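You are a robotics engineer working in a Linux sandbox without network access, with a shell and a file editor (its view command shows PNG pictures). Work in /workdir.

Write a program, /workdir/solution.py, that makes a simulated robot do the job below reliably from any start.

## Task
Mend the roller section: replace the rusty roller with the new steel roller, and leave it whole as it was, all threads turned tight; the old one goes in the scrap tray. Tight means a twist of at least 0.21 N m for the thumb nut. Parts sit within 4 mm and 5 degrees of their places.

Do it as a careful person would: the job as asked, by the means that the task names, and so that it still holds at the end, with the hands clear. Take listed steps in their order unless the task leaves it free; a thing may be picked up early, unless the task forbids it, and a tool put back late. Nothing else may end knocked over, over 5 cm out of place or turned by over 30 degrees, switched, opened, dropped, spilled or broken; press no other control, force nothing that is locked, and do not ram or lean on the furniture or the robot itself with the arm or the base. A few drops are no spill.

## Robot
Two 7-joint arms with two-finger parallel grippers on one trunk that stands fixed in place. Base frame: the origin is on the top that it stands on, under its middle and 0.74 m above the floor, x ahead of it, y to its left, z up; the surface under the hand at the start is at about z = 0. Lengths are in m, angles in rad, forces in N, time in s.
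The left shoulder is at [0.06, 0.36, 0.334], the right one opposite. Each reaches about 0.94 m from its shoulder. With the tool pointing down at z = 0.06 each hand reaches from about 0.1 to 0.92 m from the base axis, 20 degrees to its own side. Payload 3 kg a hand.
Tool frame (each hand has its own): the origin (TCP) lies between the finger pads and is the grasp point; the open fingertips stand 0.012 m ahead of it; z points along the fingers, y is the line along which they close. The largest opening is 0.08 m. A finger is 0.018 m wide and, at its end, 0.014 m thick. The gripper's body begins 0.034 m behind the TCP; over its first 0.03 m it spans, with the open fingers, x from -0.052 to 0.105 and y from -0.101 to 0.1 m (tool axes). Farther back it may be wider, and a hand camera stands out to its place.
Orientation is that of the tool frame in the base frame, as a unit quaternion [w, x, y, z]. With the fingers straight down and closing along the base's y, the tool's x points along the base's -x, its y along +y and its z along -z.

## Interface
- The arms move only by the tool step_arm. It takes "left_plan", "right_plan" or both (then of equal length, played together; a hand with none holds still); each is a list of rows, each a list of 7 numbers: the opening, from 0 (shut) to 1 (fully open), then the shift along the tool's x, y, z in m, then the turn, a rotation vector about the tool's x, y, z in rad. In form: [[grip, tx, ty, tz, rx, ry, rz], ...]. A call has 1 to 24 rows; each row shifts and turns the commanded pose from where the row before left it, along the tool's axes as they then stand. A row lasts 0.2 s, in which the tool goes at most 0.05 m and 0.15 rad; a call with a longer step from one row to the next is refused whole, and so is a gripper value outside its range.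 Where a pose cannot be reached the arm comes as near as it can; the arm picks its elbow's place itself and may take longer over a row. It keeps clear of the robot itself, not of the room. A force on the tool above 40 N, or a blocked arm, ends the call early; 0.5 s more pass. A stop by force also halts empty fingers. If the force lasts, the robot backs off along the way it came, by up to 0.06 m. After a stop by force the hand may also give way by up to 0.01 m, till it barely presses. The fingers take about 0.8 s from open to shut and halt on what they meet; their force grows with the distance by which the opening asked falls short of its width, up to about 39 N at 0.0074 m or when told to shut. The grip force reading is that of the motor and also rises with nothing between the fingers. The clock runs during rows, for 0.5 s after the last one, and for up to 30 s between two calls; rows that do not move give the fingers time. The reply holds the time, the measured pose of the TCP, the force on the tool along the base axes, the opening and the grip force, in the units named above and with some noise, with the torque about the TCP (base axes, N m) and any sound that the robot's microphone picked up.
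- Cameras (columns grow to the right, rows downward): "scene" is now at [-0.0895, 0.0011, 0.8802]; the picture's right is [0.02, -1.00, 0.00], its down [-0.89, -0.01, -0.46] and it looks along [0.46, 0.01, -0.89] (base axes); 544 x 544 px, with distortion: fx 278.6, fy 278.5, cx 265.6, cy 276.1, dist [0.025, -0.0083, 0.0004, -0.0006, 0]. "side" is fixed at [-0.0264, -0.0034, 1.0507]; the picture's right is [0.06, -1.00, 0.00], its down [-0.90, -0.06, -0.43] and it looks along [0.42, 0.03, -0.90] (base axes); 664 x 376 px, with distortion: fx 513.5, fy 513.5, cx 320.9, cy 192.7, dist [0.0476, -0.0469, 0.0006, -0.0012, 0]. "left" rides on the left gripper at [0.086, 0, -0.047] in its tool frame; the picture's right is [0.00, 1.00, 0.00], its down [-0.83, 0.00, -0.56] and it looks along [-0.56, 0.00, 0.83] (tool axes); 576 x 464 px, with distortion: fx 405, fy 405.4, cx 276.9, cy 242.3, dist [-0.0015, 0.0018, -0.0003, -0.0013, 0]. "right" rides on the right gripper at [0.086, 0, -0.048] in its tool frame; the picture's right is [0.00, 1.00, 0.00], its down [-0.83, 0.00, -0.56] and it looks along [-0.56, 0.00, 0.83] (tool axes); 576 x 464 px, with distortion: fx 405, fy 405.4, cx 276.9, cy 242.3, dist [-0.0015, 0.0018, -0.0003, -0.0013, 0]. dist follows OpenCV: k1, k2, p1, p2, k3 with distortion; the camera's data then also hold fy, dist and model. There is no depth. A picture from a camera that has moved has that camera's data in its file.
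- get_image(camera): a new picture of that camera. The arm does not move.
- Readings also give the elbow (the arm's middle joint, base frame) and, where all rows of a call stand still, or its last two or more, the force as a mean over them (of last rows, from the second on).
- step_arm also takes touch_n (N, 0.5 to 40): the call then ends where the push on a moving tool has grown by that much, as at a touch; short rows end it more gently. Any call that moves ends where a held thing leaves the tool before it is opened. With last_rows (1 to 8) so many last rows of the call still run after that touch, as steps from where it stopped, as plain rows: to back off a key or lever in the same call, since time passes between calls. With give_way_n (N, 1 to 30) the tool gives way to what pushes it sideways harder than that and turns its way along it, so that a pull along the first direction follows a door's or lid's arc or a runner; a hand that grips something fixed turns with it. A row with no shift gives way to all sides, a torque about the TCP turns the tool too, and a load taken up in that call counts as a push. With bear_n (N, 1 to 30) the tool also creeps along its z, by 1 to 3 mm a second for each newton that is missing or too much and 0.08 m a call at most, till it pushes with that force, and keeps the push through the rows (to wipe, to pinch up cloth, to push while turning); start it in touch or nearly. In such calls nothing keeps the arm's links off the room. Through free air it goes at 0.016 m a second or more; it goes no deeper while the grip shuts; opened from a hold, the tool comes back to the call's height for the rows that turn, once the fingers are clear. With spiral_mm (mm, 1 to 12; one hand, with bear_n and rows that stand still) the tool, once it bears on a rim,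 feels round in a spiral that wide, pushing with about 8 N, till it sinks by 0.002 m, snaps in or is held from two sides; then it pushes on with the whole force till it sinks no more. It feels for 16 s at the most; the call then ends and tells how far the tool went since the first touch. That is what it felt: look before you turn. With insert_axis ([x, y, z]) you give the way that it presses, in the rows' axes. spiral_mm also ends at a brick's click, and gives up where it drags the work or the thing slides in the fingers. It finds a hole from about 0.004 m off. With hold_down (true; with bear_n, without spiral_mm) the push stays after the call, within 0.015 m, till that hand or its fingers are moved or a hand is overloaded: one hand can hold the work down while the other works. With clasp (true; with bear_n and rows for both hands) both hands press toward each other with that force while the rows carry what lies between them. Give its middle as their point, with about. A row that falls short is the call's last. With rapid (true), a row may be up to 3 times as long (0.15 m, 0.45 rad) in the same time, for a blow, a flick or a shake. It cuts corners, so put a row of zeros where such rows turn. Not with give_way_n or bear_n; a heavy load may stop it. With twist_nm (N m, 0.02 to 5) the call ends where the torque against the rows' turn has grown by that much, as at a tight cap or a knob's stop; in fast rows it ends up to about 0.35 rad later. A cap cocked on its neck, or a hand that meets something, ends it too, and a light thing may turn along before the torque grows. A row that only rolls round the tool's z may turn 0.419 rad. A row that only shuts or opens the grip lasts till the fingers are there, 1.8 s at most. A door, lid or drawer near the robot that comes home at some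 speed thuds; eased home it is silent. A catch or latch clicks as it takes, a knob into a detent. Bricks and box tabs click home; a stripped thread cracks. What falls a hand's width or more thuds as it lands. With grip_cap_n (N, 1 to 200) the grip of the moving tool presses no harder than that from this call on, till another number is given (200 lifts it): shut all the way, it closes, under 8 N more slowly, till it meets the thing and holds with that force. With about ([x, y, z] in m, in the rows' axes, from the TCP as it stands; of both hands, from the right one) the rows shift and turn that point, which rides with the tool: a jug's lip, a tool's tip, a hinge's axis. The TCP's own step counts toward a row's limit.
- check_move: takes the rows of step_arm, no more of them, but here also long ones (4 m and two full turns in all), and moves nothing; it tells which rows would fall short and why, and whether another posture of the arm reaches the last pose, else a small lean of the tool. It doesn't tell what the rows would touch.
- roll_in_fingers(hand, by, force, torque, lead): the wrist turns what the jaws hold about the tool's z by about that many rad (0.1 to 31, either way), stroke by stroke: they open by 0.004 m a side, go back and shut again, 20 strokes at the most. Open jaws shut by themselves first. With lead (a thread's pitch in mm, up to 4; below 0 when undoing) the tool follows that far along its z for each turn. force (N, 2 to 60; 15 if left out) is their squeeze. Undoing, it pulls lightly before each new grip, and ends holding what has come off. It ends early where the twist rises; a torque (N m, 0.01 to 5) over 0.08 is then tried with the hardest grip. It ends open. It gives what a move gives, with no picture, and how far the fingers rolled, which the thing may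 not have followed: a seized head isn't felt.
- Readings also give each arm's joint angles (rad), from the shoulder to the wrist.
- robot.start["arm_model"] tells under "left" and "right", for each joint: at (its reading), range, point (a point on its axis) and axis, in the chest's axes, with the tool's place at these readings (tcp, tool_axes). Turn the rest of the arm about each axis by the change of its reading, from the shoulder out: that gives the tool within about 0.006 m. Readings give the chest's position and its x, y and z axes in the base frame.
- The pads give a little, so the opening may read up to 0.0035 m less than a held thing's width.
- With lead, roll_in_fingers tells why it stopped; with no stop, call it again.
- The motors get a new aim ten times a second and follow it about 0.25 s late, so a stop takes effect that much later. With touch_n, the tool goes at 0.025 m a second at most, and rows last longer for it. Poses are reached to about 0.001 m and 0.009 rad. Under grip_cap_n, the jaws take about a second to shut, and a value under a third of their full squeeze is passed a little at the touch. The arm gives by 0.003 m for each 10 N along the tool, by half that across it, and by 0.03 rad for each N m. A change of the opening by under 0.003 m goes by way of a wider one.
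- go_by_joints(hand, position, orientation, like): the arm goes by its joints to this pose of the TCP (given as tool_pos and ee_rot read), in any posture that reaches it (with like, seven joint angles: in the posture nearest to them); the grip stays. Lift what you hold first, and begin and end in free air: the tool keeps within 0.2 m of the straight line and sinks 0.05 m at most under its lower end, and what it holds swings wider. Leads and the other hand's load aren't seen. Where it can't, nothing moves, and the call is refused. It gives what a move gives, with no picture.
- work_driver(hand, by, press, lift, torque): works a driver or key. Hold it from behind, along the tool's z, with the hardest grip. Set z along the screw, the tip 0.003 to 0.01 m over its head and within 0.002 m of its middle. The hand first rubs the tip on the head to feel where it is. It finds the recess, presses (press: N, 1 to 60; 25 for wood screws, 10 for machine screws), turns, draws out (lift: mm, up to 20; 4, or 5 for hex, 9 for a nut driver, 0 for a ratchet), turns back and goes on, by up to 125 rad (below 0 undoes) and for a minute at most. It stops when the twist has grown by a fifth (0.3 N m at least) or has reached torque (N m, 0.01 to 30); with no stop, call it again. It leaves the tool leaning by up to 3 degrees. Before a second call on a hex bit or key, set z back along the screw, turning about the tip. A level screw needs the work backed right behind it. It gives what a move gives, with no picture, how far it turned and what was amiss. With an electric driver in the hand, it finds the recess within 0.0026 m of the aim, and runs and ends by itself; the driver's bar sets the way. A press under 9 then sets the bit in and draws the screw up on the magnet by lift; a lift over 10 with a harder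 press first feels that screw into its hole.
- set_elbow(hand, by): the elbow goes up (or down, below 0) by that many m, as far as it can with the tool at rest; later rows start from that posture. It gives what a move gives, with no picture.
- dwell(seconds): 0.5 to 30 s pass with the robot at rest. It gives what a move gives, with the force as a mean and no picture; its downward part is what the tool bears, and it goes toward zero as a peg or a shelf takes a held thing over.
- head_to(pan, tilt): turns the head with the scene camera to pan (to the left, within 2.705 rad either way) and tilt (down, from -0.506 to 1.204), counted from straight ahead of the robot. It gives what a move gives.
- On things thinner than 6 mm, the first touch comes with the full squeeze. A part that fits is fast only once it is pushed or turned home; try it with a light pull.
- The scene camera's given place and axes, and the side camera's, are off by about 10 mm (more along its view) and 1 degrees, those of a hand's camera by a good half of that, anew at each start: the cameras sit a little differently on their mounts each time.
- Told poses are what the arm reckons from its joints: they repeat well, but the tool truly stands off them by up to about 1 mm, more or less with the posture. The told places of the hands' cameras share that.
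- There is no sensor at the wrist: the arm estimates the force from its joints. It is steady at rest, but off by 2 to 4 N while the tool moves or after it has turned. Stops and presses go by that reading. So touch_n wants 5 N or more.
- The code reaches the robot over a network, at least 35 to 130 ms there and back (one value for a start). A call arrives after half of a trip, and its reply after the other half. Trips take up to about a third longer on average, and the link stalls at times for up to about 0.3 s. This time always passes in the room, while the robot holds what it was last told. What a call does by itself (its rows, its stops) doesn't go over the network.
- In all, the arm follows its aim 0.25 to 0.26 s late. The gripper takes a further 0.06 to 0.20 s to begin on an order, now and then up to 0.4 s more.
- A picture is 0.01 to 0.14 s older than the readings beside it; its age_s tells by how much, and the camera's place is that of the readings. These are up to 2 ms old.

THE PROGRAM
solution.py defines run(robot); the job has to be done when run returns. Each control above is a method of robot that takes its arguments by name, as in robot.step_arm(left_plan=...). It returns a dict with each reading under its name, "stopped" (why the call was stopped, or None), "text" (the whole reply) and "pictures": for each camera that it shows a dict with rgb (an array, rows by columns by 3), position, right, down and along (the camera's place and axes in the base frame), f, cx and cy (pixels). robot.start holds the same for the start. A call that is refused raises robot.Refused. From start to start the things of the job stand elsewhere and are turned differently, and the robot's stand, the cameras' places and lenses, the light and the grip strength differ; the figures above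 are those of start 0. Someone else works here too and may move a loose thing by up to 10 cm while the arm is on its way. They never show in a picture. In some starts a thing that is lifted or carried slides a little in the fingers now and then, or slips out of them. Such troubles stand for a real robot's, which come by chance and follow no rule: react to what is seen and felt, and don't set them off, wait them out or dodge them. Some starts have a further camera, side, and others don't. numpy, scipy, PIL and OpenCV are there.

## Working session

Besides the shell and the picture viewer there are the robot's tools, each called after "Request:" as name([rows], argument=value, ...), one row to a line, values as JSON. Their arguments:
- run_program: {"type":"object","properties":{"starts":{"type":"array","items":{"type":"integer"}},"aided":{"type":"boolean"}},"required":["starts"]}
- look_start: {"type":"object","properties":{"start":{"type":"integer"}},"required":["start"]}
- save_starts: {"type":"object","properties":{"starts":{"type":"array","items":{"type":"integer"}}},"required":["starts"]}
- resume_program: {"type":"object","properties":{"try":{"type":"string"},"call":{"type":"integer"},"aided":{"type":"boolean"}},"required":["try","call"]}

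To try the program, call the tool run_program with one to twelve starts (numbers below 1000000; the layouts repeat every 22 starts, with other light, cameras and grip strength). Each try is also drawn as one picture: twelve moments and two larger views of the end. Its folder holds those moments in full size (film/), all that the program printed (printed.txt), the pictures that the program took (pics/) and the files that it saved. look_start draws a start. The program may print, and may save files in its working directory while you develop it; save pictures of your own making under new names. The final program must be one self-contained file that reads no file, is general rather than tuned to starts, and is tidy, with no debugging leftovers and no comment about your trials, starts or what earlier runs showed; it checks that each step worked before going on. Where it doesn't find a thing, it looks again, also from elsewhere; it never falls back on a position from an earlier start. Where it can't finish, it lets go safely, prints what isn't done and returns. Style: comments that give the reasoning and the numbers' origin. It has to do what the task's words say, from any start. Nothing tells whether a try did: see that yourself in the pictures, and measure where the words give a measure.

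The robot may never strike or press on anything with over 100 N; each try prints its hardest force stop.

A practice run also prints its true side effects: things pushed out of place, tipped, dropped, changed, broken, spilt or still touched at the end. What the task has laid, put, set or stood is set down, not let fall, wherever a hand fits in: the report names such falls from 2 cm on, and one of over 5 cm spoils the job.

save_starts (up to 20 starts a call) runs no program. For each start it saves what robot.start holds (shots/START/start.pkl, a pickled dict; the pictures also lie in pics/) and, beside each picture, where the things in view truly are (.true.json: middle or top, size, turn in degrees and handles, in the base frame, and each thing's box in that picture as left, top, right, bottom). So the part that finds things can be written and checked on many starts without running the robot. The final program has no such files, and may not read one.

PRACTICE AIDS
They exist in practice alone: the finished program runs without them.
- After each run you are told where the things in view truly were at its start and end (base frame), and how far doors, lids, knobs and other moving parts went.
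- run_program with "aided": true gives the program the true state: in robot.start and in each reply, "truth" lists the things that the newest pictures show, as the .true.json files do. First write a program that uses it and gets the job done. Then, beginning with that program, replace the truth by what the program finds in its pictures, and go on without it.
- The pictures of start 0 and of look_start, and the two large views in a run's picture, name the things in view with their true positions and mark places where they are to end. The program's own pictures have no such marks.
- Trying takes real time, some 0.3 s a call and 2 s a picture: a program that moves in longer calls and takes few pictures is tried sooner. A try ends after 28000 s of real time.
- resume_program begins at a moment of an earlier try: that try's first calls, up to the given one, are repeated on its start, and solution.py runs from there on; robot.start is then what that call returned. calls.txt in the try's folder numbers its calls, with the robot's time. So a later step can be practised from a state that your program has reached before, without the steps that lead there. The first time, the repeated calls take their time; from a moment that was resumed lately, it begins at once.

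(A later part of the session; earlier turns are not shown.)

```bash
cd /workdir; cat > lg.sh <<'E'
#!/bin/bash
# lg.sh run start from to [width]
awk -v a=$3 -v b=$4 '{n=substr($0,2,4)+0} n>=a&&n<=b' /workdir/runs/$1_start$2/log.txt | sed -E 's/ +/ /g; s/the force on the tool changed by as m/touch/; s/0\.([0-9]{3})[0-9]/.\1/g' | cut -c1-${5:-170}
E
chmod +x lg.sh; ./lg.sh 016 110 335 580 200 | grep -v unreachable; echo; ./lg.sh 016 126 400 582 200 | grep -v unreach
```

```text
[ 339 589] grasp new roller [ .289 .296 .032 -.008 .001 1.8918] hold 0.05 gap .039 F 42.7
[ 344 595] check_hold new roller True 0.94 [49.8 -0.4 -5.4 -0. 25.1 1.5] ERR [ 0.3 -1.2 0.9] 0.3 tilt 2 | 0:33/34 2:31/32 3:51/51 5:56/67
[ 345 595] measure frame 0.87 [ .354 .013 0. -.000 .000 .175] d [ 0.8 -0.1 -0.1 0.1 0.5 1.8] ERR [ 0.2 -1.6 0. ] 0.1 tilt 0 | 0:18/23 2:25/25 3:19/21 5:2/2 6:2/3 8:23/23 9:19/20 11:1/1 12:14/14 18
[ 353 605] stop: touch z .050 F [2.6, -0.4, -2.1] grip .039 43.0
[ 354 606] stop: touch z .049 F [1.0, 0.1, -4.6] grip .039 42.6
[ 354 606] seat new roller off [-0.4 0. 0.6]
[ 359 613] measure new roller 1.00 [.316 .006 .045 .001 .000 1.7459] d [-0.8 -0.1 -0.6 0. 2.4 -3.5] ERR [-0.5 -0.7 0.1] 0.0 tilt 1 | 0:67/67 1:13/13 2:66/66 3:14/14
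[ 359 613] confirm new roller off [-0.4 0.9 0. 1.1 -0.2]
[ 359 613] put_on keeper right
[ 368 633] measure keeper 1.00 [ .415 .425 .008 -0.001 .006 -1.0025] d [ 0.4 -0.3 0.2 -0.2 2.6 0.1] ERR [-0.3 0.9 1.8] -0.4 tilt 0 | 0:153/153 4:8/8 6:8/8
[ 371 636] measure keeper 1.00 [ .415 .424 0.007 -0. -.001 -1.0021] d [ 0.2 -1.1 -1.8 0.9 -8.1 0.5] ERR [-0.1 -0.2 0. ] -0.4 tilt 0 | 0:185/185 4:18/18
[ 385 648] grasp keeper [ 0.42 .418 .014 .000 -.004 -.998] hold -0.007 gap .021 F 42.7
[ 390 656] check_hold keeper True 0.96 [-7.8 -0.5 -7.7 0.1 0.8 -1.2] ERR [ 0. -0.6 0.2] -0.1 tilt 0 | 0:185/186 4:20/23
[ 391 656] measure frame 0.98 [ .354 .014 .000 -.000 .000 .178] d [0.2 0.8 0.5 0.1 0.1 2.6] ERR [ 0.4 -0.8 0.5] 0.2 tilt 0 | 6:49/50 8:52/52 12:24/24 18:24/26 19:11/11 20:67/68
[ 399 666] stop: touch z .065 F [0.2, -0.5, 1.1] grip .021 42.8
[ 400 667] stop: touch z .065 F [-1.2, -0.5, 0.5] grip .021 43.2
[ 400 667] seat keeper off [ 0. -0.7 -0. ]
[ 405 672] measure keeper 1.00 [ 0.374 -.098 .058 -.001 .008 .175] d [-0.8 -0.1 1.1 0.5 7.6 0.5] ERR [-1. -0.8 1.7] 0.1 tilt 0 | 0:154/154 4:5/5 6:8/8
[ 405 672] confirm keeper off [-0.8 -0.7 1.1 -0.9 7.8]
[ 405 672] put_on thumb nut left
[ 408 676] measure thumb nut 0.94 [ .445 -.221 .006 -.004 .001 1.4335] d [-0. 0.6 -0.5 -3.1 2.7 -0. ] ERR [ 0.5 -0.7 -1.2] 0.0 tilt 0 | 0:40/44 1:12/12
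[ 411 681] measure thumb nut 0.96 [ .445 -.221 .007 -.005 -0.004 1.4335] d [-0.1 0.5 0.5 -0.6 -5.4 0. ] ERR [ 0.4 -0.2 -0.8] 0.0 tilt 0 | 0:64/66 1:16/17
[ 425 695] grasp thumb nut [ .446 -.215 .016 .002 .003 1.3667] hold -0.005 gap .028 F 43.1
[ 430 702] check_hold thumb nut True 0.10 [-5. -0.5 -8.5 0. -3.1 0. ] ERR [ 1. -0.1 0.3] 0.0 tilt 0 | 0:9/88 1:4/22
[ 431 702] measure frame 0.92 [ .354 .013 .000 -.000 0.001 .177] d [ 0.2 -0.5 0.2 -0.2 0.2 -0.5] ERR [ 0.7 -1.4 0.6] 0.2 tilt 0 | 6:54/54 8:53/53 9:14/18 11:3/5 12:24/25 14:11/14 18:17/18 19:10/11
[ 439 709] stop: touch z .088 F [0.0, -0.1, -1.3] grip .028 43.0
[ 440 710] stop: touch z .088 F [0.0, -0.1, 0.5] grip .028 42.8
[ 440 710] seat thumb nut off [0.2 0.3 6.8]
[ 440 710] screw_on thumb nut left
[ 441 713] stop: the torque grew by the amount asked; z .087 F [-1.0, 1.0, 1.7] grip .028 42.9
[ 446 720] stop: the torque grew by the amount asked; z .086 F [1.0, -1.3, 1.6] grip .028 21.2
[ 446 720] spin stopped after -0.18 {'twist_nm': 0.18, 'grip_cap_n': 22}
[ 449 723] stop: the torque grew by the amount asked; z .086 F [0.5, -0.9, -1.4] grip .029 21.1
[ 449 723] spin stopped after -0.04 {'twist_nm': 0.18, 'grip_cap_n': 22}
[ 452 727] stop: the torque grew by the amount asked; z .085 F [-1.4, 0.8, -0.1] grip .029 21.0
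[ 452 727] spin stopped after 0.00 {'twist_nm': 0.18, 'grip_cap_n': 22}
[ 455 731] stop: the torque grew by the amount asked; z .083 F [-0.8, -1.1, -1.1] grip .029 20.5
[ 455 731] spin stopped after -0.61 {'twist_nm': 0.18, 'grip_cap_n': 22}
[ 458 736] stop: the torque grew by the amount asked; z .082 F [0.6, -1.5, 2.5] grip .029 21.1
[ 458 736] spin stopped after -2.47 {'twist_nm': 0.18, 'grip_cap_n': 22}
[ 463 754] stop: the torque grew by the amount asked; z .081 F [-0.2, 1.7, 1.0] grip .029 42.8
[ 463 754] spin stopped after -1.44 {'rate': 0.04, 'twist_nm': 0.3, 'grip_cap_n': 200}
[ 467 767] stop: the torque grew by the amount asked; z .081 F [-1.1, -1.2, 1.2] grip .029 42.8
[ 467 767] spin stopped after -0.89 {'rate': 0.04, 'twist_nm': 0.26, 'grip_cap_n': 200}
[ 471 774] stop: the torque grew by the amount asked; z .081 F [2.9, -0.1, -0.6] grip .028 43.1
[ 471 774] spin stopped after -0.40 {'rate': 0.04, 'twist_nm': 0.26, 'grip_cap_n': 200}
[ 475 783] stop: the torque grew by the amount asked; z .080 F [-1.2, -1.5, 0.5] grip .028 43.2
[ 475 783] spin stopped after -0.64 {'rate': 0.04, 'twist_nm': 0.26, 'grip_cap_n': 200}
[ 475 783] Trouble: the nut does not get tight.
[ 475 783] recover left
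[ 477 786] put_on thumb nut left
[ 480 788] measure thumb nut 0.91 [ .374 -.098 .077 -.002 .001 .174] d [-0.2 -0.1 -1.7 -2.4 1.1 -0. ] ERR [-0.3 -0.2 -0.1] 0.0 tilt 0 | 0:51/57 1:14/15
[ 483 789] measure thumb nut 0.97 [ .374 -.097 .077 -.003 .000 .174] d [-0.2 0.3 0. -1.6 -1. -0. ] ERR [-0.5 0.1 -0.1] 0.0 tilt 0 | 0:63/64 1:15/16
[ 497 802] grasp thumb nut [ 0.375 -.097 .086 .003 -.002 -.969] hold 0.0 gap .028 F 43.3
[ 497 802] unscrew thumb nut left
[ 531 878] check_hold thumb nut True 0.14 [-1.1 -0.2 -7.9 0. 1.9 0. ] ERR [-1.2 -0.5 1.7] 0.0 tilt 0 | 0:4/70 1:5/21
[ 532 878] measure frame 0.91 [ .354 .013 .000 -.000 .001 .178] d [-0.3 -0. 0.1 -0.2 0.3 0.5] ERR [ 0.4 -1.4 0.8] 0.2 tilt 0 | 6:54/54 8:29/29 9:12/18 11:4/5 12:23/27 18:18/18 19:11/11
[ 540 885] stop: touch z .088 F [0.2, 0.2, -0.4] grip .028 41.8
[ 541 886] stop: touch z .088 F [-0.1, -0.3, 0.5] grip .028 42.0
[ 541 886] seat thumb nut off [-0.3 0.6 7.9]
[ 541 886] screw_on thumb nut left
[ 542 887] stop: the torque grew by the amount asked; z .088 F [0.1, -0.9, 1.1] grip .028 41.4
[ 547 894] stop: the torque grew by the amount asked; z .087 F [-0.6, 1.4, 2.0] grip .028 21.2
[ 547 894] spin stopped after -1.66 {'twist_nm': 0.18, 'grip_cap_n': 22}
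[ 550 899] stop: the torque grew by the amount asked; z .087 F [-0.3, -1.1, 1.2] grip .028 19.8
[ 550 899] spin stopped after -0.83 {'twist_nm': 0.18, 'grip_cap_n': 22}
[ 553 903] stop: the torque grew by the amount asked; z .086 F [-0.4, 1.4, 0.2] grip .029 20.5
[ 553 903] spin stopped after -1.04 {'twist_nm': 0.18, 'grip_cap_n': 22}
[ 556 908] stop: the torque grew by the amount asked; z .085 F [1.1, 1.2, 0.2] grip .029 20.7
[ 556 908] spin stopped after -1.70 {'twist_nm': 0.18, 'grip_cap_n': 22}
[ 559 914] stop: the torque grew by the amount asked; z .084 F [-0.9, 0.2, 0.9] grip .028 19.2
[ 559 914] spin stopped after -2.42 {'twist_nm': 0.18, 'grip_cap_n': 22}
[ 562 919] stop: the torque grew by the amount asked; z .083 F [1.2, 3.9, 2.6] grip .029 21.1
[ 562 919] spin stopped after -1.01 {'twist_nm': 0.18, 'grip_cap_n': 22}
[ 566 924] stop: the torque grew by the amount asked; z .081 F [-0.6, 0.1, -0.1] grip .028 43.5
[ 566 924] spin stopped after -0.10 {'rate': 0.04, 'twist_nm': 0.3, 'grip_cap_n': 200}
[ 570 930] stop: the torque grew by the amount asked; z .081 F [1.9, 0.6, 1.3] grip .028 43.5
[ 570 930] spin stopped after -0.20 {'rate': 0.04, 'twist_nm': 0.26, 'grip_cap_n': 200}
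[ 575 934] measure thumb nut 0.92 [ .374 -.098 .077 -.005 .001 .178] d [ 0.1 0.4 4.9 -4.2 0.6 -0. ] ERR [-0.2 -0.1 0.7] 0.0 tilt 0 | 0:54/60 1:16/16
[ 575 934] Trouble: the thumb nut does not sit in its place.
[ 575 934] recover left
[ 577 937] put_on thumb nut left
[ 580 938] measure thumb nut 0.90 [ .374 -.098 .077 -.009 .001 .178] d [ 0. -0.2 -0.2 -4.1 -0.5 -0. ] ERR [-0.2 -0.3 0.5] 0.0 tilt 0 | 0:49/58 1:16/16

[ 402 700] stop: touch z .088 F [-1.3, -0.2, 2.3] grip .028 36.9
[ 403 702] stop: touch z .088 F [0.0, 0.4, 1.5] grip .028 37.0
[ 403 702] seat thumb nut off [0.2 0.3 6.8]
[ 403 702] screw_on thumb nut left
[ 414 734] stop: the torque grew by the amount asked; z .086 F [0.3, 0.4, 0.4] grip 0.029 21.7
[ 414 734] spin stopped after -0.25 {'twist_nm': 0.18, 'grip_cap_n': 22}
[ 435 788] stop: the torque grew by the amount asked; z .082 F [-1.1, -1.0, 1.1] grip .028 18.5
[ 435 788] spin stopped after -0.17 {'twist_nm': 0.18, 'grip_cap_n': 22}
[ 439 793] stop: the torque grew by the amount asked; z .081 F [1.0, 0.4, 0.2] grip 0.029 37.4
[ 439 793] spin stopped after -0.00 {'rate': 0.04, 'twist_nm': 0.3, 'grip_cap_n': 200}
[ 443 798] stop: the torque grew by the amount asked; z .081 F [-0.2, 0.9, -0.2] grip 0.029 36.8
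[ 443 798] spin stopped after -0.01 {'rate': 0.04, 'twist_nm': 0.26, 'grip_cap_n': 200}
[ 448 802] measure thumb nut 0.97 [ .252 -.076 .072 -0.004 .001 .021] d [-0.3 0.8 0. -3.8 -1.3 0. ] ERR [-0.7 0.4 0.9] 0.0 tilt 0 | 0:55/58 1:16/16
[ 448 802] confirm thumb nut off [-0.3 0.8 0. -3.8 -1.3]
[ 448 802] put_on keeper left
[ 458 825] measure keeper 1.00 [ 0.43 -.398 .008 -.002 -.003 1.5843] d [-0.1 -0.1 -0. 0.2 0.5 0.2] ERR [-1. 1.5 1.2] -0.2 tilt 0 | 0:149/149 2:8/8 4:8/8
[ 461 828] measure keeper 1.00 [ .430 -.399 .007 -.001 .004 1.5843] d [ 0.3 -0.6 -1.2 0.7 7.9 -0. ] ERR [-0.6 0.9 0.1] -0.2 tilt 0 | 0:184/184 4:18/18
[ 472 839] grasp keeper [ .430 -0.407 .014 .004 .001 -1.5566] hold -0.007 gap .021 F 36.5
[ 477 847] check_hold keeper True 0.96 [ -7.1 0.3 -10.7 -0.1 -3.1 -1. ] ERR [-0.5 -0.2 -0.6] -0.1 tilt 0 | 0:184/184 4:18/21
[ 478 847] measure frame 0.93 [.249 .036 .000 .000 .003 .012] d [-0.3 0.2 -0.2 0.3 0.6 -9.2] ERR [-1.4 -0.2 0.6] -0.3 tilt 0 | 6:45/46 7:11/13 8:21/21 10:1/1 12:15/19 13:1/1 14:12/14 22:22/24 23:11
[ 486 858] stop: touch z .067 F [-0.8, 0.7, 0.3] grip .021 37.3
[ 487 859] stop: touch z .067 F [0.4, 0.3, -0.5] grip .021 36.7
[ 487 859] seat keeper off [ 0.2 0.1 -0.7]
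[ 492 865] measure keeper 1.00 [ .248 .150 .056 -.001 .004 .015] d [-0.3 -0.1 -0.2 -1.9 -0.7 0.4] ERR [-0.8 -0.2 -0.3] -0.1 tilt 0 | 0:106/106 2:8/8 4:6/6 6:8/8
[ 492 865] confirm keeper off [-0.1 0. -0.9 -2. 0.9]
[ 492 865] put_on thumb nut right
[ 495 870] measure thumb nut 0.88 [ .369 .350 .007 .001 -.006 2.8343] d [ 0. -0.2 0.3 0.7 -2.6 -0. ] ERR [-0.6 0.6 -0.6] 0.0 tilt 0 | 0:38/42 1:9/11
[ 498 872] measure thumb nut 0.96 [ 0.369 .350 .007 .000 -.012 2.8343] d [-0.4 -0.1 0.1 -1.3 -6.1 0. ] ERR [-1. 0.4 -0.5] 0.0 tilt 0 | 0:59/61 1:15/16
[ 512 885] grasp thumb nut [ .365 .352 0.017 -.002 .001 2.7307] hold -0.005 gap .029 F 36.8
[ 517 892] check_hold thumb nut True 0.92 [-4.9 0.2 -9.8 0. -9. 0. ] ERR [-1. -0.4 0.4] 0.0 tilt 1 | 0:70/79 1:20/20
[ 518 892] measure frame 0.83 [.250 .037 .000 .000 .002 .012] d [ 0.7 0.5 0.1 0.4 -0.3 -0.3] ERR [-0.7 0.4 0.6] -0.3 tilt 0 | 0:8/15 1:1/3 2:16/16 6:48/48 7:23/24 8:47/47 10:6/6 22:22/23 23:10/10 
[ 526 900] stop: touch z .094 F [0.7, -1.6, 0.1] grip 0.029 37.7
[ 527 901] stop: touch z .094 F [-0.2, -1.8, 0.1] grip 0.029 36.6
[ 527 901] Trouble: the thumb nut does not go in.
[ 527 901] recover right
[ 528 902] put_on thumb nut right
[ 531 906] check_hold thumb nut True 0.93 [-4.9 0.3 -9.9 0.1 -8.7 0. ] ERR [-0.4 -0.2 0.2] 0.0 tilt 0 | 0:71/79 1:20/20
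[ 532 906] measure frame 0.92 [.250 .037 .000 .000 .002 .013] d [-0.1 0. -0. -0.2 0. 1.2] ERR [-0.8 0.4 0.6] -0.2 tilt 0 | 0:7/14 1:1/2 2:17/17 6:47/47 7:23/24 8:46/46 10:6/7 22:23/23 23:10/10
[ 535 909] stop: touch z .094 F [-0.8, -0.3, 0.3] grip 0.029 37.1
[ 536 910] stop: touch z .089 F [1.6, -1.1, 0.7] grip 0.029 37.0
[ 537 912] stop: touch z .089 F [0.7, 0.0, -0.2] grip 0.029 36.5
[ 537 912] seat thumb nut off [-0.1 -0.6 6.8]
[ 537 912] screw_on thumb nut right
[ 538 917] stop: the torque grew by the amount asked; z .088 F [-2.2, -1.4, 0.0] grip .028 36.7
[ 546 933] stop: the torque grew by the amount asked; z .086 F [0.8, -1.9, 1.5] grip 0.029 19.5
[ 546 933] spin stopped after -0.08 {'twist_nm': 0.18, 'grip_cap_n': 22}
[ 555 954] stop: the torque grew by the amount asked; z .083 F [0.0, -2.1, 0.7] grip .029 20.0
[ 555 954] spin stopped after -1.02 {'twist_nm': 0.18, 'grip_cap_n': 22}
[ 574 1010] stop: the torque grew by the amount asked; z .080 F [-1.2, -0.6, 0.6] grip .028 37.6
[ 574 1010] spin stopped after -0.22 {'rate': 0.04, 'twist_nm': 0.26, 'grip_cap_n': 200}
[ 579 1016] measure thumb nut 0.88 [.248 .151 .074 .003 .000 .013] d [-0.1 -0. 2. 3.1 -2.6 -0. ] ERR [-0.2 0.4 -0.4] 0.0 tilt 0 | 0:51/55 1:12/15
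[ 579 1016] confirm thumb nut off [-0.1 -0. 2. 3.1 -2.6]
[ 582 1025] END cpu 42
```

```bash
cd /workdir; ls; wc -l src/*.py; cat src/d_arm.py
```

```text
__pycache__
dbg.py
e1.py
ed.py
ex1.py
ex10.py
ex11.py
ex2.py
ex3.py
ex4.py
ex5.py
ex6.py
ex7.py
ex8.py
ex9.py
exc.py
fv.py
kin.py
lay.py
lg.sh
lib0.py
lib1.py
lib2.py
mk.sh
mont.py
pics
runs
shots
show.py
solution.py
src
src_old
src_v1
start0
t1.py
t10.py
t11.py
t12.py
t13.py
t14.py
t15.py
t16.py
t17.py
t18.py
t19.py
t2.py
t3.py
t4.py
t5.py
t6.py
t7.py
t8.py
t9.py
tl.py
v
vt.py
   66 src/a_geom.py
  120 src/b_model.py
  243 src/c_vision.py
  167 src/d_arm.py
   49 src/e_things.py
  583 src/f_job.py
 1228 total

class Trouble(Exception):
    """A step did not work. Looking again and repeating it may cure that."""


class OutOfReach(Trouble):
    """The arm cannot get there, and has not moved."""


# A hand's pose has its z up and its x the way the camera looks: the tool frame turned over.
OVER = np.diag([-1.0, 1.0, -1.0])
FULL_OPENING = 0.08
# Joint readings, alike for both arms. Folded, the hand swings round high over the bench.
# Stowed, the arm leans away backwards, out of the head camera's view and the other arm's way.
FOLDED = np.array([-1.2, -0.35, 0.0, 2.15, 0.0, 1.34, -0.785])
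STOWED = np.array([-2.75, 0.35, 0.0, 1.55, 0.0, 1.24, -0.785])
TALL = 0.28  # the leaflet, the tallest thing on the bench, stands 0.27 m high
HIGH = 0.40
NEAREST, FARTHEST = 0.33, 0.78  # between these distances from its shoulder a hand turns freely


class Arm:
    def __init__(self, robot, side):
        self.robot, self.side = robot, side
        self.sign = 1 if side == 'left' else -1
        self.model = robot.start['arm_model'][side]
        self.chest = np.array(robot.start['chest position'])
        self.shoulder = self.chest + self.model['point'][1]
        self.read(robot.start)
        self.opening = min(self.gap, FULL_OPENING)
        self.mount = np.zeros(6)
        self.in_camera = compose(inverse(View(robot.start['pictures'][side], self.mount).told), self.pose)

    def read(self, reply):
        w, x, y, z = reply[self.side + '_ee_rot']
        self.pose = pose_of(reply[self.side + '_tool_pos'], Rotation.from_quat([x, y, z, w]).as_matrix() @ OVER)
        self.gap = reply[self.side + '_finger_gap']
        self.joints = np.array(reply[self.side + '_joint angles'])
        # The last joint tells which whole turn the yaw is in.
        rough = self.bearing(self.pose) + self.sign * self.joints[6]
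        self.pose[5] = rough + wrap(self.pose[5] - rough)

    def bearing(self, place):
        return np.arctan2(place[1] - self.shoulder[1], place[0] - self.shoulder[0])

    def easy_yaw(self, place):
        """The yaw at which the wrist is in the middle of its range of 2.86 rad either way."""
        return self.bearing(place) + self.sign * np.mean(self.model['range'][6])

    def wound(self, pose):
        easy = self.easy_yaw(pose)
        return np.r_[pose[:5], easy + wrap(pose[5] - easy)]

    def facing(self, pose, askew=0.0):
        """Of the two yaws along a long thing, or askew to it, the one that has the camera on the shoulder's side."""
        bearing = self.bearing(pose)
        return bearing + wrap(pose[5] + askew - bearing, np.pi)

    def strain(self, place):
        """How far the place lies out of easy reach."""
        span = apart(place, self.shoulder)
        return abs(span - np.clip(span, NEAREST, FARTHEST))

    def rows(self, way, step, rate):
        rows, last = [], self.pose
        for start, goal in zip([self.pose] + way, way):
            change = goal - start
            count = int(max(np.linalg.norm(change[:3]) / step, np.linalg.norm(change[3:]) / rate)) + 1
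            for k in range(1, count + 1):
                pose = start + change * k / count
                tool = rotation(last) @ OVER
                twist = Rotation.from_matrix(tool.T @ rotation(pose) @ OVER).as_rotvec()
                rows.append([self.opening / FULL_OPENING, *((pose[:3] - last[:3]) @ tool), *twist])
                last = pose
        return rows

    def play(self, rows, **stops):
        """Returns why the arm stopped early, or None."""
        for k in range(0, len(rows), 24):
            reply = self.robot.step_arm(**{self.side + '_plan': np.array(rows[k:k + 24], float).tolist()}, **stops)
            self.read(reply)
            if reply['stopped']:
                return reply['stopped']

    def reaches(self, way):
        rows = self.rows([self.wound(pose) for pose in way], 1.0, 2.0)
        try:
            reply = self.robot.check_move(**{self.side + '_plan': np.array(rows, float).tolist()})
        except self.robot.Refused:
            return False
        return 'fall short' not in reply['text']

    def go(self, *way, step=0.04, rate=0.14):
        way = [self.wound(pose) for pose in way]
        stopped = self.play(self.rows(way, step, rate))
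        if stopped:
            raise Trouble(f'the {self.side} arm {stopped}')
        if np.linalg.norm(self.pose[:3] - way[-1][:3]) > 0.01:
            raise Trouble(f'the {self.side} arm fell short')

    def settle(self, pose):
        """Friction in the joints leaves the hand up to 1 mm and 0.009 rad off: take that out."""
        self.go(pose, step=0.02)
        for _ in range(5):
            miss = self.wound(pose) - self.pose
            if abs(miss[:3]).max() < 0.0003 and abs(miss[5]) < 0.0025:
                break
            self.go(pose)

    def feel(self, pose, force, step=0.004):
        """Moves slowly toward the pose. True if the hand met something on the way.

        The force is only estimated from the joints, so a stop counts once it repeats at the same place.
        """
        last = np.full(3, np.inf)
        while stopped := self.play(self.rows([self.wound(pose)], step, 0.1), touch_n=force):
            if 'left the tool' in stopped:
                raise Trouble('the part slipped out of the fingers')
            if np.linalg.norm(self.pose[:3] - last) < 0.0015:
                return True
            last = self.pose[:3]
        return False

    def jaws(self, opening):
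        self.opening = opening
        self.play([[opening / FULL_OPENING, 0, 0, 0, 0, 0, 0]] * 2)

    def spin(self, opening, yaw, rise=0.0, rate=0.41, **stops):
        """Sets the jaws, then turns the hand about its own axis. True if it was stopped."""
        self.opening, by = opening, yaw - self.pose[5]
        count, grip = int(abs(by) / rate) + 1, opening / FULL_OPENING
        return bool(self.play([[grip, 0, 0, 0, 0, 0, 0]] + [[grip, 0, 0, -rise / count, 0, 0, -by / count]] * count, **stops))

    def swing(self, joints):
        """Goes to these joint readings, in steps short enough for go_by_joints to accept."""
        start = self.joints
        count = int(abs(joints[0] - start[0]) / 1.6) + 1
        for k in range(1, count + 1):
            posture = start + (joints - start) * k / count
            axes, shift = np.eye(3), np.zeros(3)
            for pivot, axis, angle in zip(self.model['point'], self.model['axis'], posture - self.model['at']):
                joint = turn(np.array(axis) / np.linalg.norm(axis) * angle)
                shift, axes = shift + axes @ (pivot - joint @ pivot), axes @ joint
            x, y, z, w = Rotation.from_matrix(axes @ np.transpose(self.model['tool_axes'])).as_quat()
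            place = axes @ self.model['tcp'] + shift + self.chest
            self.read(self.robot.go_by_joints(hand=self.side, position=place.tolist(),
                                              orientation=[w, x, y, z], like=posture.tolist()))

    def stow(self):
        bearing = self.bearing(self.pose)
        drawn_in = level(self.shoulder * FLAT + 0.45 * heading(bearing) + HIGH * UP, bearing)
        self.play(self.rows([at_height(self.pose, max(self.pose[2], TALL + 0.02)), drawn_in], 0.045, 0.14))
        self.swing(FOLDED)
        self.swing(STOWED)

    def unstow(self, toward):
        self.swing(FOLDED)
        self.swing(np.r_[-self.sign * self.bearing(toward), FOLDED[1:]])

    def look(self):
        """A picture from this hand. Its camera's axes also tell the hand's pose, to one more digit."""
        view = View(self.robot.get_image(camera=self.side)['pictures'][self.side], self.mount)
        view.hand = compose(view.told, self.in_camera)
        fingers = [Part(box([0, side * (self.gap / 2 + 0.016), 0.011], [0.026, 0.03, 0.05])) for side in (-1, 1)]
        view.hidden_by.append((fingers, view.hand))
        return view
```

```bash
cd /workdir; sed -n 1,420p src/f_job.py
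```

```text
CARRY = 0.115  # the hand's height with a load: a roller then passes 12 mm over the studs
ALOFT = TALL + 0.04  # from here on the fingertips pass over everything
MARGIN = 0.04
# Points round the underside of the gripper's body and of its camera, in the hand's axes.
HAND = np.array([[x, y, 0.031] for x, y in ((-0.1, -0.02), (-0.1, 0.02), (-0.03, -0.1), (-0.03, 0.1), (-0.05, 0),
                                            (0.03, -0.1), (0.03, 0.1), (0.04, -0.04), (0.04, 0.04))])
DETOURS = [np.zeros(3)] + [r * heading(a) for r in (0.06, 0.12, 0.2) for a in np.arange(8) * np.pi / 4]
WIDE = (30, 20, 12, 8, 5, 3, 2.5, 2)
GOOD = 0.65
LEAD = 0.00125 / (2 * np.pi)  # the thread's rise for each radian
STROKE = 2.4
TRIES = 6


class Job:
    def __init__(self, robot):
        self.robot = robot
        self.arms = [Arm(robot, side) for side in ('left', 'right')]
        self.arm = self.held = self.in_hand = None
        self.frame = Thing('frame', whole_frame_parts(), [RAIL[0], 2 * RAIL_V + RAIL[1], 2 * STUD_TOP])
        self.tray = Thing('scrap tray', tray_parts(), TRAY)
        self.old, self.new = make_roller('rusty roller', 'red light'), make_roller('new roller', 'light red')
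        self.nuts, self.keepers = [make_nut(stud) for stud in STUDS], [make_keeper(stud) for stud in STUDS]
        self.things = [self.frame, self.tray, self.old, self.new, *self.nuts, *self.keepers]
        self.idle = []  # the slots of the rollers that stay
        self.clutter = []  # (places of unknown things, their assumed height)

    # ---- Getting about

    def known(self, *but):
        return [thing for thing in self.things if thing.pose is not None and thing not in (self.held, *but)]

    def room(self, places):
        """How far, sideways, each place is from anything that reaches up to it."""
        gaps = [(tree.query(places[..., :2])[0], top) for tree, top in self.clutter]
        gaps += [(thing.gap_to(places), thing.top()) for thing in self.known()]
        return np.min([np.where(places[..., 2] < top, gap, 1) for gap, top in gaps], axis=0)

    def hand_room(self, poses):
        body = np.vstack([HAND, point(self.in_hand, self.held.spine())]) if self.held else HAND
        return self.room(np.array([point(pose, body) for pose in poses])).min(axis=1)

    def between_rails(self, places):
        """A nut that slipped here would fall in under the rollers, where no finger reaches."""
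        return (abs(point(inverse(self.frame.pose), places)[..., :2]) < [RAIL[0] / 2, BODY]).all(axis=-1)

    def risk(self, poses):
        """For each pose of the hand: how far it or its load comes within the margin, or out of easy reach."""
        risk = np.maximum(MARGIN - self.hand_room(poses), 0) + [0.2 * self.arm.strain(pose) for pose in poses]
        return risk + 0.02 * (self.held in self.nuts) * self.between_rails(np.array(poses)[:, :3])

    def ways(self, goal):
        """Up, across and down again, the shortest safe way first. A load stays low, in case it slips."""
        here, ways = self.arm.pose, []
        low = np.clip(max(here[2], goal[2]), CARRY, ALOFT)
        for z in (low,) if self.held else (low, ALOFT):
            start, end = at_height(here, z), at_height(goal, z)
            for shift in DETOURS:
                via = moved((start + end) / 2, shift)
                risk = self.risk(np.vstack([np.linspace(start, via, 7), np.linspace(via, end, 7)])).mean()
                ways.append((40 * risk + apart(start, via) + apart(via, end) + 2 * z, [start, via, end, goal]))
        return [way for _, way in sorted(ways, key=lambda way: way[0])]

    def travel(self, plans):
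        """Takes the hand to the first pose of one of the plans, and returns that plan's index.

        A plan lists poses that the arm must be able to pass. Earlier plans are preferred, unless they are riskier.
        """
        arm = self.arm
        plans = [[arm.wound(pose) for pose in plan] for plan in plans]
        for k in np.argsort([0.001 * k + self.risk(plan).max() for k, plan in enumerate(plans)]):
            for way in self.ways(plans[k][0])[:7:3]:
                if not arm.reaches(way + plans[k][1:]):
                    continue
                if self.hand_room(np.linspace(way[:-1], way[1:], 7).reshape(-1, 6)).min() > 0.005:
                    arm.go(*way)
                elif any(arm.feel(pose, 10, step=0.005) for pose in way):
                    raise Trouble('the hand met something on its way')
                return k
        raise OutOfReach(f'the {arm.side} arm does not reach there')

    def arms_for(self, *places):
        """Both arms, first the one that reaches these places more easily."""
        return sorted(self.arms, key=lambda arm: max(map(arm.strain, places)) + 0.01 * (arm is not self.arm))

    def use(self, arm, toward=BENCH):
        """One arm works at a time, and the other stands back. An arm with a load stays."""
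        if arm is not self.arm and not self.held:
            if self.arm:
                self.arm.stow()
            self.arm = arm
            if arm:
                arm.unstow(toward)

    # ---- Finding things

    def look(self, at):
        view = self.arm.look()
        if self.held:
            view.hidden_by.append((self.held.parts, compose(view.hand, self.in_hand)))
        view.hidden_by += [(thing.parts, thing.pose) for thing in self.known(at, self.tray)]
        return view

    def overview(self):
        self.use(None)
        self.robot.head_to(pan=0, tilt=1.1)
        return View(self.robot.get_image(camera='scene')['pictures']['scene'], np.zeros(6))

    def look_down(self, thing, pose, z):
        """A picture with the pose in its middle, from that height, or from aloft if there is no room."""
        # Seen from its side, both ends of a roller are in the picture.
        first = self.arm.bearing(pose) if thing.round else self.arm.facing(pose, np.pi / 2 * (thing in (self.old, self.new)))
        plans = []
        for height in sorted({max(z, CARRY), ALOFT}):
            # The camera sits 0.086 m behind and 0.047 m over the hand's point, and looks ahead by 6 in 10.
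            ahead = 0.6 * (height - pose[2] + 0.047) - 0.086
            plans += [[level(pose[:3] * FLAT - ahead * heading(yaw) + height * UP, yaw)] for yaw in first + ALL_ROUND]
        self.travel(plans)
        return self.look(thing)

    def mistaken(self, thing, pose):
        """True if the thing would be sunk in the bench there, or if another of its shape lies there."""
        others = [other.pose for other in self.known(thing) if (other.size == thing.size).all()]
        if thing in (self.old, self.new):
            others += [point(self.frame.pose, [u, 0, 0]) for u in self.idle]
        return pose[2] < self.on_bench(thing, pose)[2] - 0.005 or any(apart(pose, other) < 0.02 for other in others)

    def matches(self, view, thing, middle, half, cell, count):
        """Poses about middle where the picture looks like the thing: (score, pose), best first."""
        yaws = [0] if thing.round else np.arange(0, np.pi, 4 * cell / thing.size[0])
        found = search(view, thing.parts, middle, half, yaws, cell, count + 40)
        return [(score, pose) for score, pose in found if not self.mistaken(thing, pose)][:count]

    def measure(self, view, thing, guess):
        """How well the thing's outline fits near the guess, and its pose there."""
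        tilt = 0.002 if thing in (self.frame, self.tray) else 0.03
        pose, _, share = fit([view], thing.parts, guess, thing.slack([0.01, 0.01, tilt / 3], tilt, 0.03), reaches=WIDE)
        return (0.0 if self.mistaken(thing, pose) else share), pose

    def best_fit(self, view, thing, middle, half, cell):
        fits = [self.measure(view, thing, guess) for _, guess in self.matches(view, thing, middle, half, cell, 5)]
        return max(fits, key=lambda match: match[0], default=(0.0, None))

    def on_bench(self, thing, place):
        return place[:3] * FLAT + (thing is not self.frame) * thing.size[2] / 2 * UP

    def head_matches(self, view, thing):
        found = self.matches(view, thing, self.on_bench(thing, BENCH), 0.6, 0.003 if thing.size[1] < 0.1 else 0.004, 150)
        if thing is self.new:
            # Steel shows little from afar, so it must also be grey and have bare bench round it.
            odd = cKDTree(not_bench(view)[:, :2])
            ring = rings(np.zeros(3), 2, [(0, 1)]) * [0.17, 0.08, 0]
            found = [(score * (odd.query(point(pose, ring)[:, :2])[0] > 0.006).mean(), pose) for score, pose in found
                     if colour(view, point(pose, thing.spine(0.7)))[1] < 0.3 and self.frame.gap_to(pose[:3]) > 0.02]
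        return [pose for _, pose in sorted(found, key=lambda match: -match[0])]

    def leads(self, thing):
        """Poses worth a close look. The search widens from where the thing was to the whole bench."""
        def places():
            yield thing.pose
            yield from self.head_matches(self.overview(), thing)[:3]
            yield from (level([x, y, 0], 0) for y in (0.45, 0.2, -0.05, -0.3, -0.5) for x in (0.22, 0.46))

        yield thing.pose
        seen = []
        for place in places():
            if all(apart(place, other) > 0.06 for other in seen):
                seen.append(place)
                self.use(self.arms_for(place)[0], place)
                with contextlib.suppress(OutOfReach):
                    view = self.look_down(thing, place, ALOFT)
                    # A thing that slipped may lie on the bench or on top of the rollers.
                    found = [self.best_fit(view, thing, self.on_bench(thing, place) + lift * UP, 0.2, 0.003)
                             for lift in (0, AXLE_Z + ROLLER_RADIUS)]
                    yield from (pose for share, pose in sorted(found, key=lambda match: -match[0]) if share > 0.55)

    def find(self, thing, arm=None):
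        for lead in self.leads(thing):
            self.use(arm or self.arms_for(lead)[0], lead)
            for _ in range(2):
                try:
                    view = self.look_down(thing, lead, lead[2] + 0.06 + 0.4 * thing.size[0])
                except OutOfReach:
                    break
                share, pose = self.measure(view, thing, lead)
                if share < 0.8:
                    share, pose = max((share, pose), self.best_fit(view, thing, lead[:3], 0.12, 0.002), key=lambda match: match[0])
                if share > GOOD and apart(pose, lead) < 0.04:
                    return self.place(thing, pose)
                if share < 0.5:
                    break
                lead = pose
        raise Trouble(f'the {thing.name} was not found')

    def place(self, thing, pose):
        """Notes where the thing is. What lies in the frame or the tray has moved with it."""
        if thing in (self.frame, self.tray) and thing.pose is not None:
            pose = np.r_[pose[:5], thing.pose[5] + wrap(pose[5] - thing.pose[5], np.pi)]
            for other in self.known(self.frame, self.tray):
                if thing.gap_to(other.pose[:3]) == 0:
                    other.pose = compose(pose, compose(inverse(thing.pose), other.pose))
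        thing.pose = pose

    def calibrate(self, arm):
        """Finds where the hand's camera truly sits, from pictures of the whole frame taken from all sides."""
        self.use(arm, self.frame.pose)
        frame = self.frame.pose
        frame[5] = wrap(frame[5], np.pi)
        views, far_side = [], -arm.sign * RAIL_V
        for u, v, z, yaw in ((-0.02, 0, ALOFT, 0), (0, 0.8, 0.19, -1.57), (0, 0.8, 0.17, -3.14), (0, 0.5, 0.2, 0.7),
                             (0, 1, 0.13, 0), (0, 1, CARRY, 0)):
            self.travel([[compose(frame, level([u, v * far_side, z], arm.sign * yaw + other))] for other in (0, 0.5, -0.5)])
            views.append(arm.look())
            if len(views) == 1:
                frame = self.matches(views[0], self.frame, frame[:3], 0.14, 0.003, 1)[0][1]
                frame[5] = wrap(frame[5], np.pi)
            # The slack is what the robot's data give for its cameras, and for a level bench at z = 0.
            frame, mount, share = fit(views, self.frame.parts, frame * [1, 1, 0, 0, 0, 1], [0.01, 0.01, 0.001, 0.002, 0.002, 0.03],
                                      np.zeros(6), [0.006] * 3 + [0.012] * 3, WIDE)
            self.frame.pose = frame
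        if share < GOOD:
            raise Trouble('the pictures of the frame do not agree')
        arm.mount = mount
        for view in views:
            view.set_mount(mount)
        return views

    def map_clutter(self, view):
        """What the head camera sees within 4 cm of a found thing is that thing, its shadow or its cradle.

        Anything else may be as tall as the leaflet.
        """
        places = not_bench(view)
        low = np.min([thing.gap_to(places + (view.eye - places) * z / view.eye[2])
                      for thing in self.known() for z in (0, thing.top())], axis=0) < 0.04
        self.clutter = [(cKDTree(places[low, :2]), 0.02), (cKDTree(places[~low, :2]), ALOFT + 0.02)]

    def survey(self):
        """Finds the things, the free bench, the cameras' true places and the rusty roller's slot."""
        view = self.overview()
        for thing in (self.frame, self.tray, self.new):
            thing.pose = next(iter(self.head_matches(view, thing)), level(self.on_bench(thing, BENCH), 0))
        self.map_clutter(view)
        for arm in self.arms_for(self.frame.pose):
            views = self.calibrate(arm)
        # Rust has a saturation of about 0.5, steel under 0.25.
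        spines = [point(self.frame.pose, [[u, v, AXLE_Z + 0.01] for v in np.linspace(-0.08, 0.08, 17)]) for u in SLOTS]
        tints = np.nanmedian([[colour(view, spine)[1] for spine in spines] for view in views], axis=0)
        if not tints.max() > np.median(tints) + 0.15:
            raise Trouble('no roller looks rusty')
        slot = SLOTS[np.argmax(tints)]
        self.idle = [u for u in SLOTS if u != slot]
        # Nothing is taken apart before the new roller and the tray are known to be there.
        for thing in sorted((self.tray, self.new), key=lambda thing: self.arms_for(thing.pose)[0] is not self.arm):
            self.find(thing)
        self.map_clutter(view)
        self.old.seat = self.new.seat = level([slot, 0, AXLE_Z], np.pi / 2)
        for thing in (self.old, *self.keepers, *self.nuts):
            thing.pose = compose(self.frame.pose, thing.seat)
        self.frame.parts = bare_frame_parts(self.idle)

    # ---- Taking and setting down

    def on_stud(self, thing):
        return thing in self.nuts and thing.pose[2] > NUT_Z - 0.005 and any(
            apart(thing.pose, point(self.frame.pose, stud)) < 0.01 for stud in STUDS)

    def gripping(self, thing):
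        # The pads give, so the gap reads up to 3.5 mm under the width.
        return -0.004 < self.arm.gap - thing.size[1] < 0.002

    def check_grip(self, thing):
        if not self.gripping(thing):
            raise Trouble(f'the {thing.name} is not in the fingers')

    def grasp(self, thing, holds, goals=()):
        """Closes the hand on the thing, at a place along it from which the arm can take it to one of the goals."""
        arm = self.arm
        yaws = arm.bearing(thing.pose) + ALL_ROUND if thing.round else arm.facing(thing.pose) + np.array([0, np.pi])
        choices = list(itertools.product(holds, yaws))

        def grip(hold, yaw):
            along = hold * heading(yaw - thing.pose[5])
            return level(point(thing.pose, along) + thing.above * UP, yaw)

        def plan(hold, yaw):
            hand = grip(hold, yaw)
            ends = sorted((compose(goal, level([hold, 0, thing.above], 0)) for goal in goals),
                          key=lambda end: arm.strain(end) + 0.005 * abs(wrap(end[5] - arm.easy_yaw(end))))[:1]
            return [moved(hand, 0.035 * UP), hand] + [at_height(pose, CARRY) for end in ends for pose in (hand, end)] + ends

        arm.opening = thing.size[1] + 0.014
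        hold, yaw = choices[self.travel([plan(*choice) for choice in choices])]
        # A last look: the thing may have been moved while the arm was on its way.
        share, pose = self.measure(self.look(thing), thing, thing.pose)
        if share < GOOD or apart(pose, thing.pose) > 0.01:
            raise Trouble(f'the {thing.name} is no longer where it was')
        thing.pose = pose
        goal = grip(hold, yaw if thing.round else yaw + wrap(pose[5] - yaw, np.pi))
        arm.settle(moved(goal, 0.025 * UP))
        if arm.feel(goal, 9):
            raise Trouble(f'the hand met something on its way to the {thing.name}')
        arm.settle(goal)
        arm.jaws(0)
        self.check_grip(thing)
        self.in_hand = np.array([-hold, 0, -thing.above, 0, pose[4] * np.cos(pose[5] - yaw), 0])

    def fetch(self, thing, goals=()):
        """Ends with the thing in the hand and lifted clear."""
        if self.held is thing:
            return
        for arm in self.arms_for(thing.pose, *goals):
            self.find(thing, arm)
            with contextlib.suppress(OutOfReach):
                self.grasp(thing, [0] if self.on_stud(thing) else thing.holds, goals)
                break
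            if thing is self.new:
                with contextlib.suppress(OutOfReach):
                    self.draw_out(thing)
                    self.find(thing, arm)
                    self.grasp(thing, thing.holds, goals)
                    break
        else:
            raise Trouble(f'neither arm reaches the {thing.name}')
        if self.on_stud(thing):
            self.unscrew(thing)
        # 15 N is four times a roller's weight.
        if arm.feel(moved(arm.pose, 0.02 * UP), 15, step=0.005):
            raise Trouble(f'the {thing.name} is stuck')
        self.held = thing
        arm.go(at_height(arm.pose, CARRY), step=0.01)
        self.check_grip(thing)

    def draw_out(self, roller):
        """Where the hand reaches only an end of the roller, it slides the roller that way and lets go."""
        self.grasp(roller, [-0.065, -0.08, -0.09])
        shift = (0.04 - self.in_hand[0]) * heading(self.arm.pose[5])
        self.arm.go(moved(self.arm.pose, shift + 0.001 * UP), step=0.004)
        roller.pose = moved(roller.pose, shift)
        self.let_go(roller)

    def check_hold(self):
        """Measures how the thing sits in the fingers, for it may have slid. False if that does not show."""
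        thing, view = self.held, self.arm.look()
        view = view.within(view.hand)
        slack = thing.slack([0.005, 0.0005, 0.002], 0.03, 0.003) * [1, 1, 1, 0.1, 1, 1]
        best = 0
        for shift in (0, 0.005, -0.005, 0.012, -0.012):
            pose, _, share = fit([view], thing.parts, moved(self.in_hand, [shift, 0, 0]), slack, reaches=WIDE)
            if share > best:
                best, in_hand = share, pose
            if share > 0.85:
                break
        if best > GOOD:
            self.in_hand = in_hand
        return best > GOOD

    def hand_for(self, pose):
        return compose(pose, inverse(self.in_hand))

    def arrive(self, holder, seats):
        """Brings the load to one of these poses in the frame or the tray, but not yet down. Returns the hand's goal.

        Just short of it, one picture tells how the load sits and another whether the holder has been moved.
        """
        back, inward = self.held.peek

        def plan(seat):
            hand = self.hand_for(compose(holder.pose, seat))
            aside = inward / RAIL_V * (holder.pose[:3] - hand[:3]) - back * heading(hand[5])
            return [at_height(moved(hand, aside), CARRY + 0.01), at_height(hand, CARRY), hand]

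        for found_anew in (False, True):
            seat = seats[self.travel([plan(seat) for seat in seats])]
            self.check_grip(self.held)
            if not self.check_hold():
                raise Trouble(f'the {self.held.name} sits badly in the fingers')
            share, pose = self.measure(self.look(holder), holder, holder.pose)
            if share > GOOD:
                self.place(holder, pose)
            if share > GOOD or found_anew:
                break
            self.find(holder)
        self.arm.go(plan(seat)[1])
        return plan(seat)[2]

    def let_go(self, thing):
        self.held = None
        self.arm.jaws(thing.size[1] + 0.014)
        self.arm.go(moved(self.arm.pose, 0.03 * UP), step=0.01)

    def set_down(self, hand):
        """Lowers the load till it stands, with the hand at about that pose, and lets go."""
        thing, arm = self.held, self.arm
        arm.feel(moved(hand, 0.012 * UP), 9, step=0.005)
        if arm.pose[2] > hand[2] + 0.016:
            raise Trouble(f'something is in the way of the {thing.name}')
        if not arm.feel(moved(hand, -0.012 * UP), 6, step=0.002) and arm.pose[2] > hand[2] + 0.003:
            raise Trouble(f'the {thing.name} did not touch down')
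        thing.pose = compose(arm.pose, self.in_hand)
        self.let_go(thing)

    def free_spots(self, thing):
        """Poses on the bench near the hand, with room for the thing and for the hand."""
        arm = self.arm
        x, y = np.mgrid[0.1:0.7:0.015, -0.7:0.7:0.015].reshape(2, -1)
        places = np.c_[x, y, 0 * x + thing.size[2] / 2]
        span = np.hypot(x - arm.shoulder[0], y - arm.shoulder[1])
        places = places[(span > NEAREST - 0.05) & (span < FARTHEST) & (self.room(places) > 0.025)]
        across = self.between_rails(np.linspace(arm.pose[:3], places, 20)).mean(axis=0)
        distance = np.linalg.norm((places - arm.pose[:3]) * FLAT, axis=1) + across * (2 if thing.round else 0.5)
        spots = []
        for yaw in arm.pose[5] + np.arange(-8, 8) * np.pi / 8:
            spot = level(np.zeros(3), yaw)
            room = self.room(places[:, None] + point(spot, thing.spine())).min(axis=1)
            hand_room = self.room(places[:, None] + point(self.hand_for(spot), HAND)).min(axis=1)
            cost = (distance + 0.02 * abs(yaw - arm.pose[5])
                    + 15 * (np.maximum(0.055 - room, 0) + np.maximum(MARGIN - hand_room, 0)))
```

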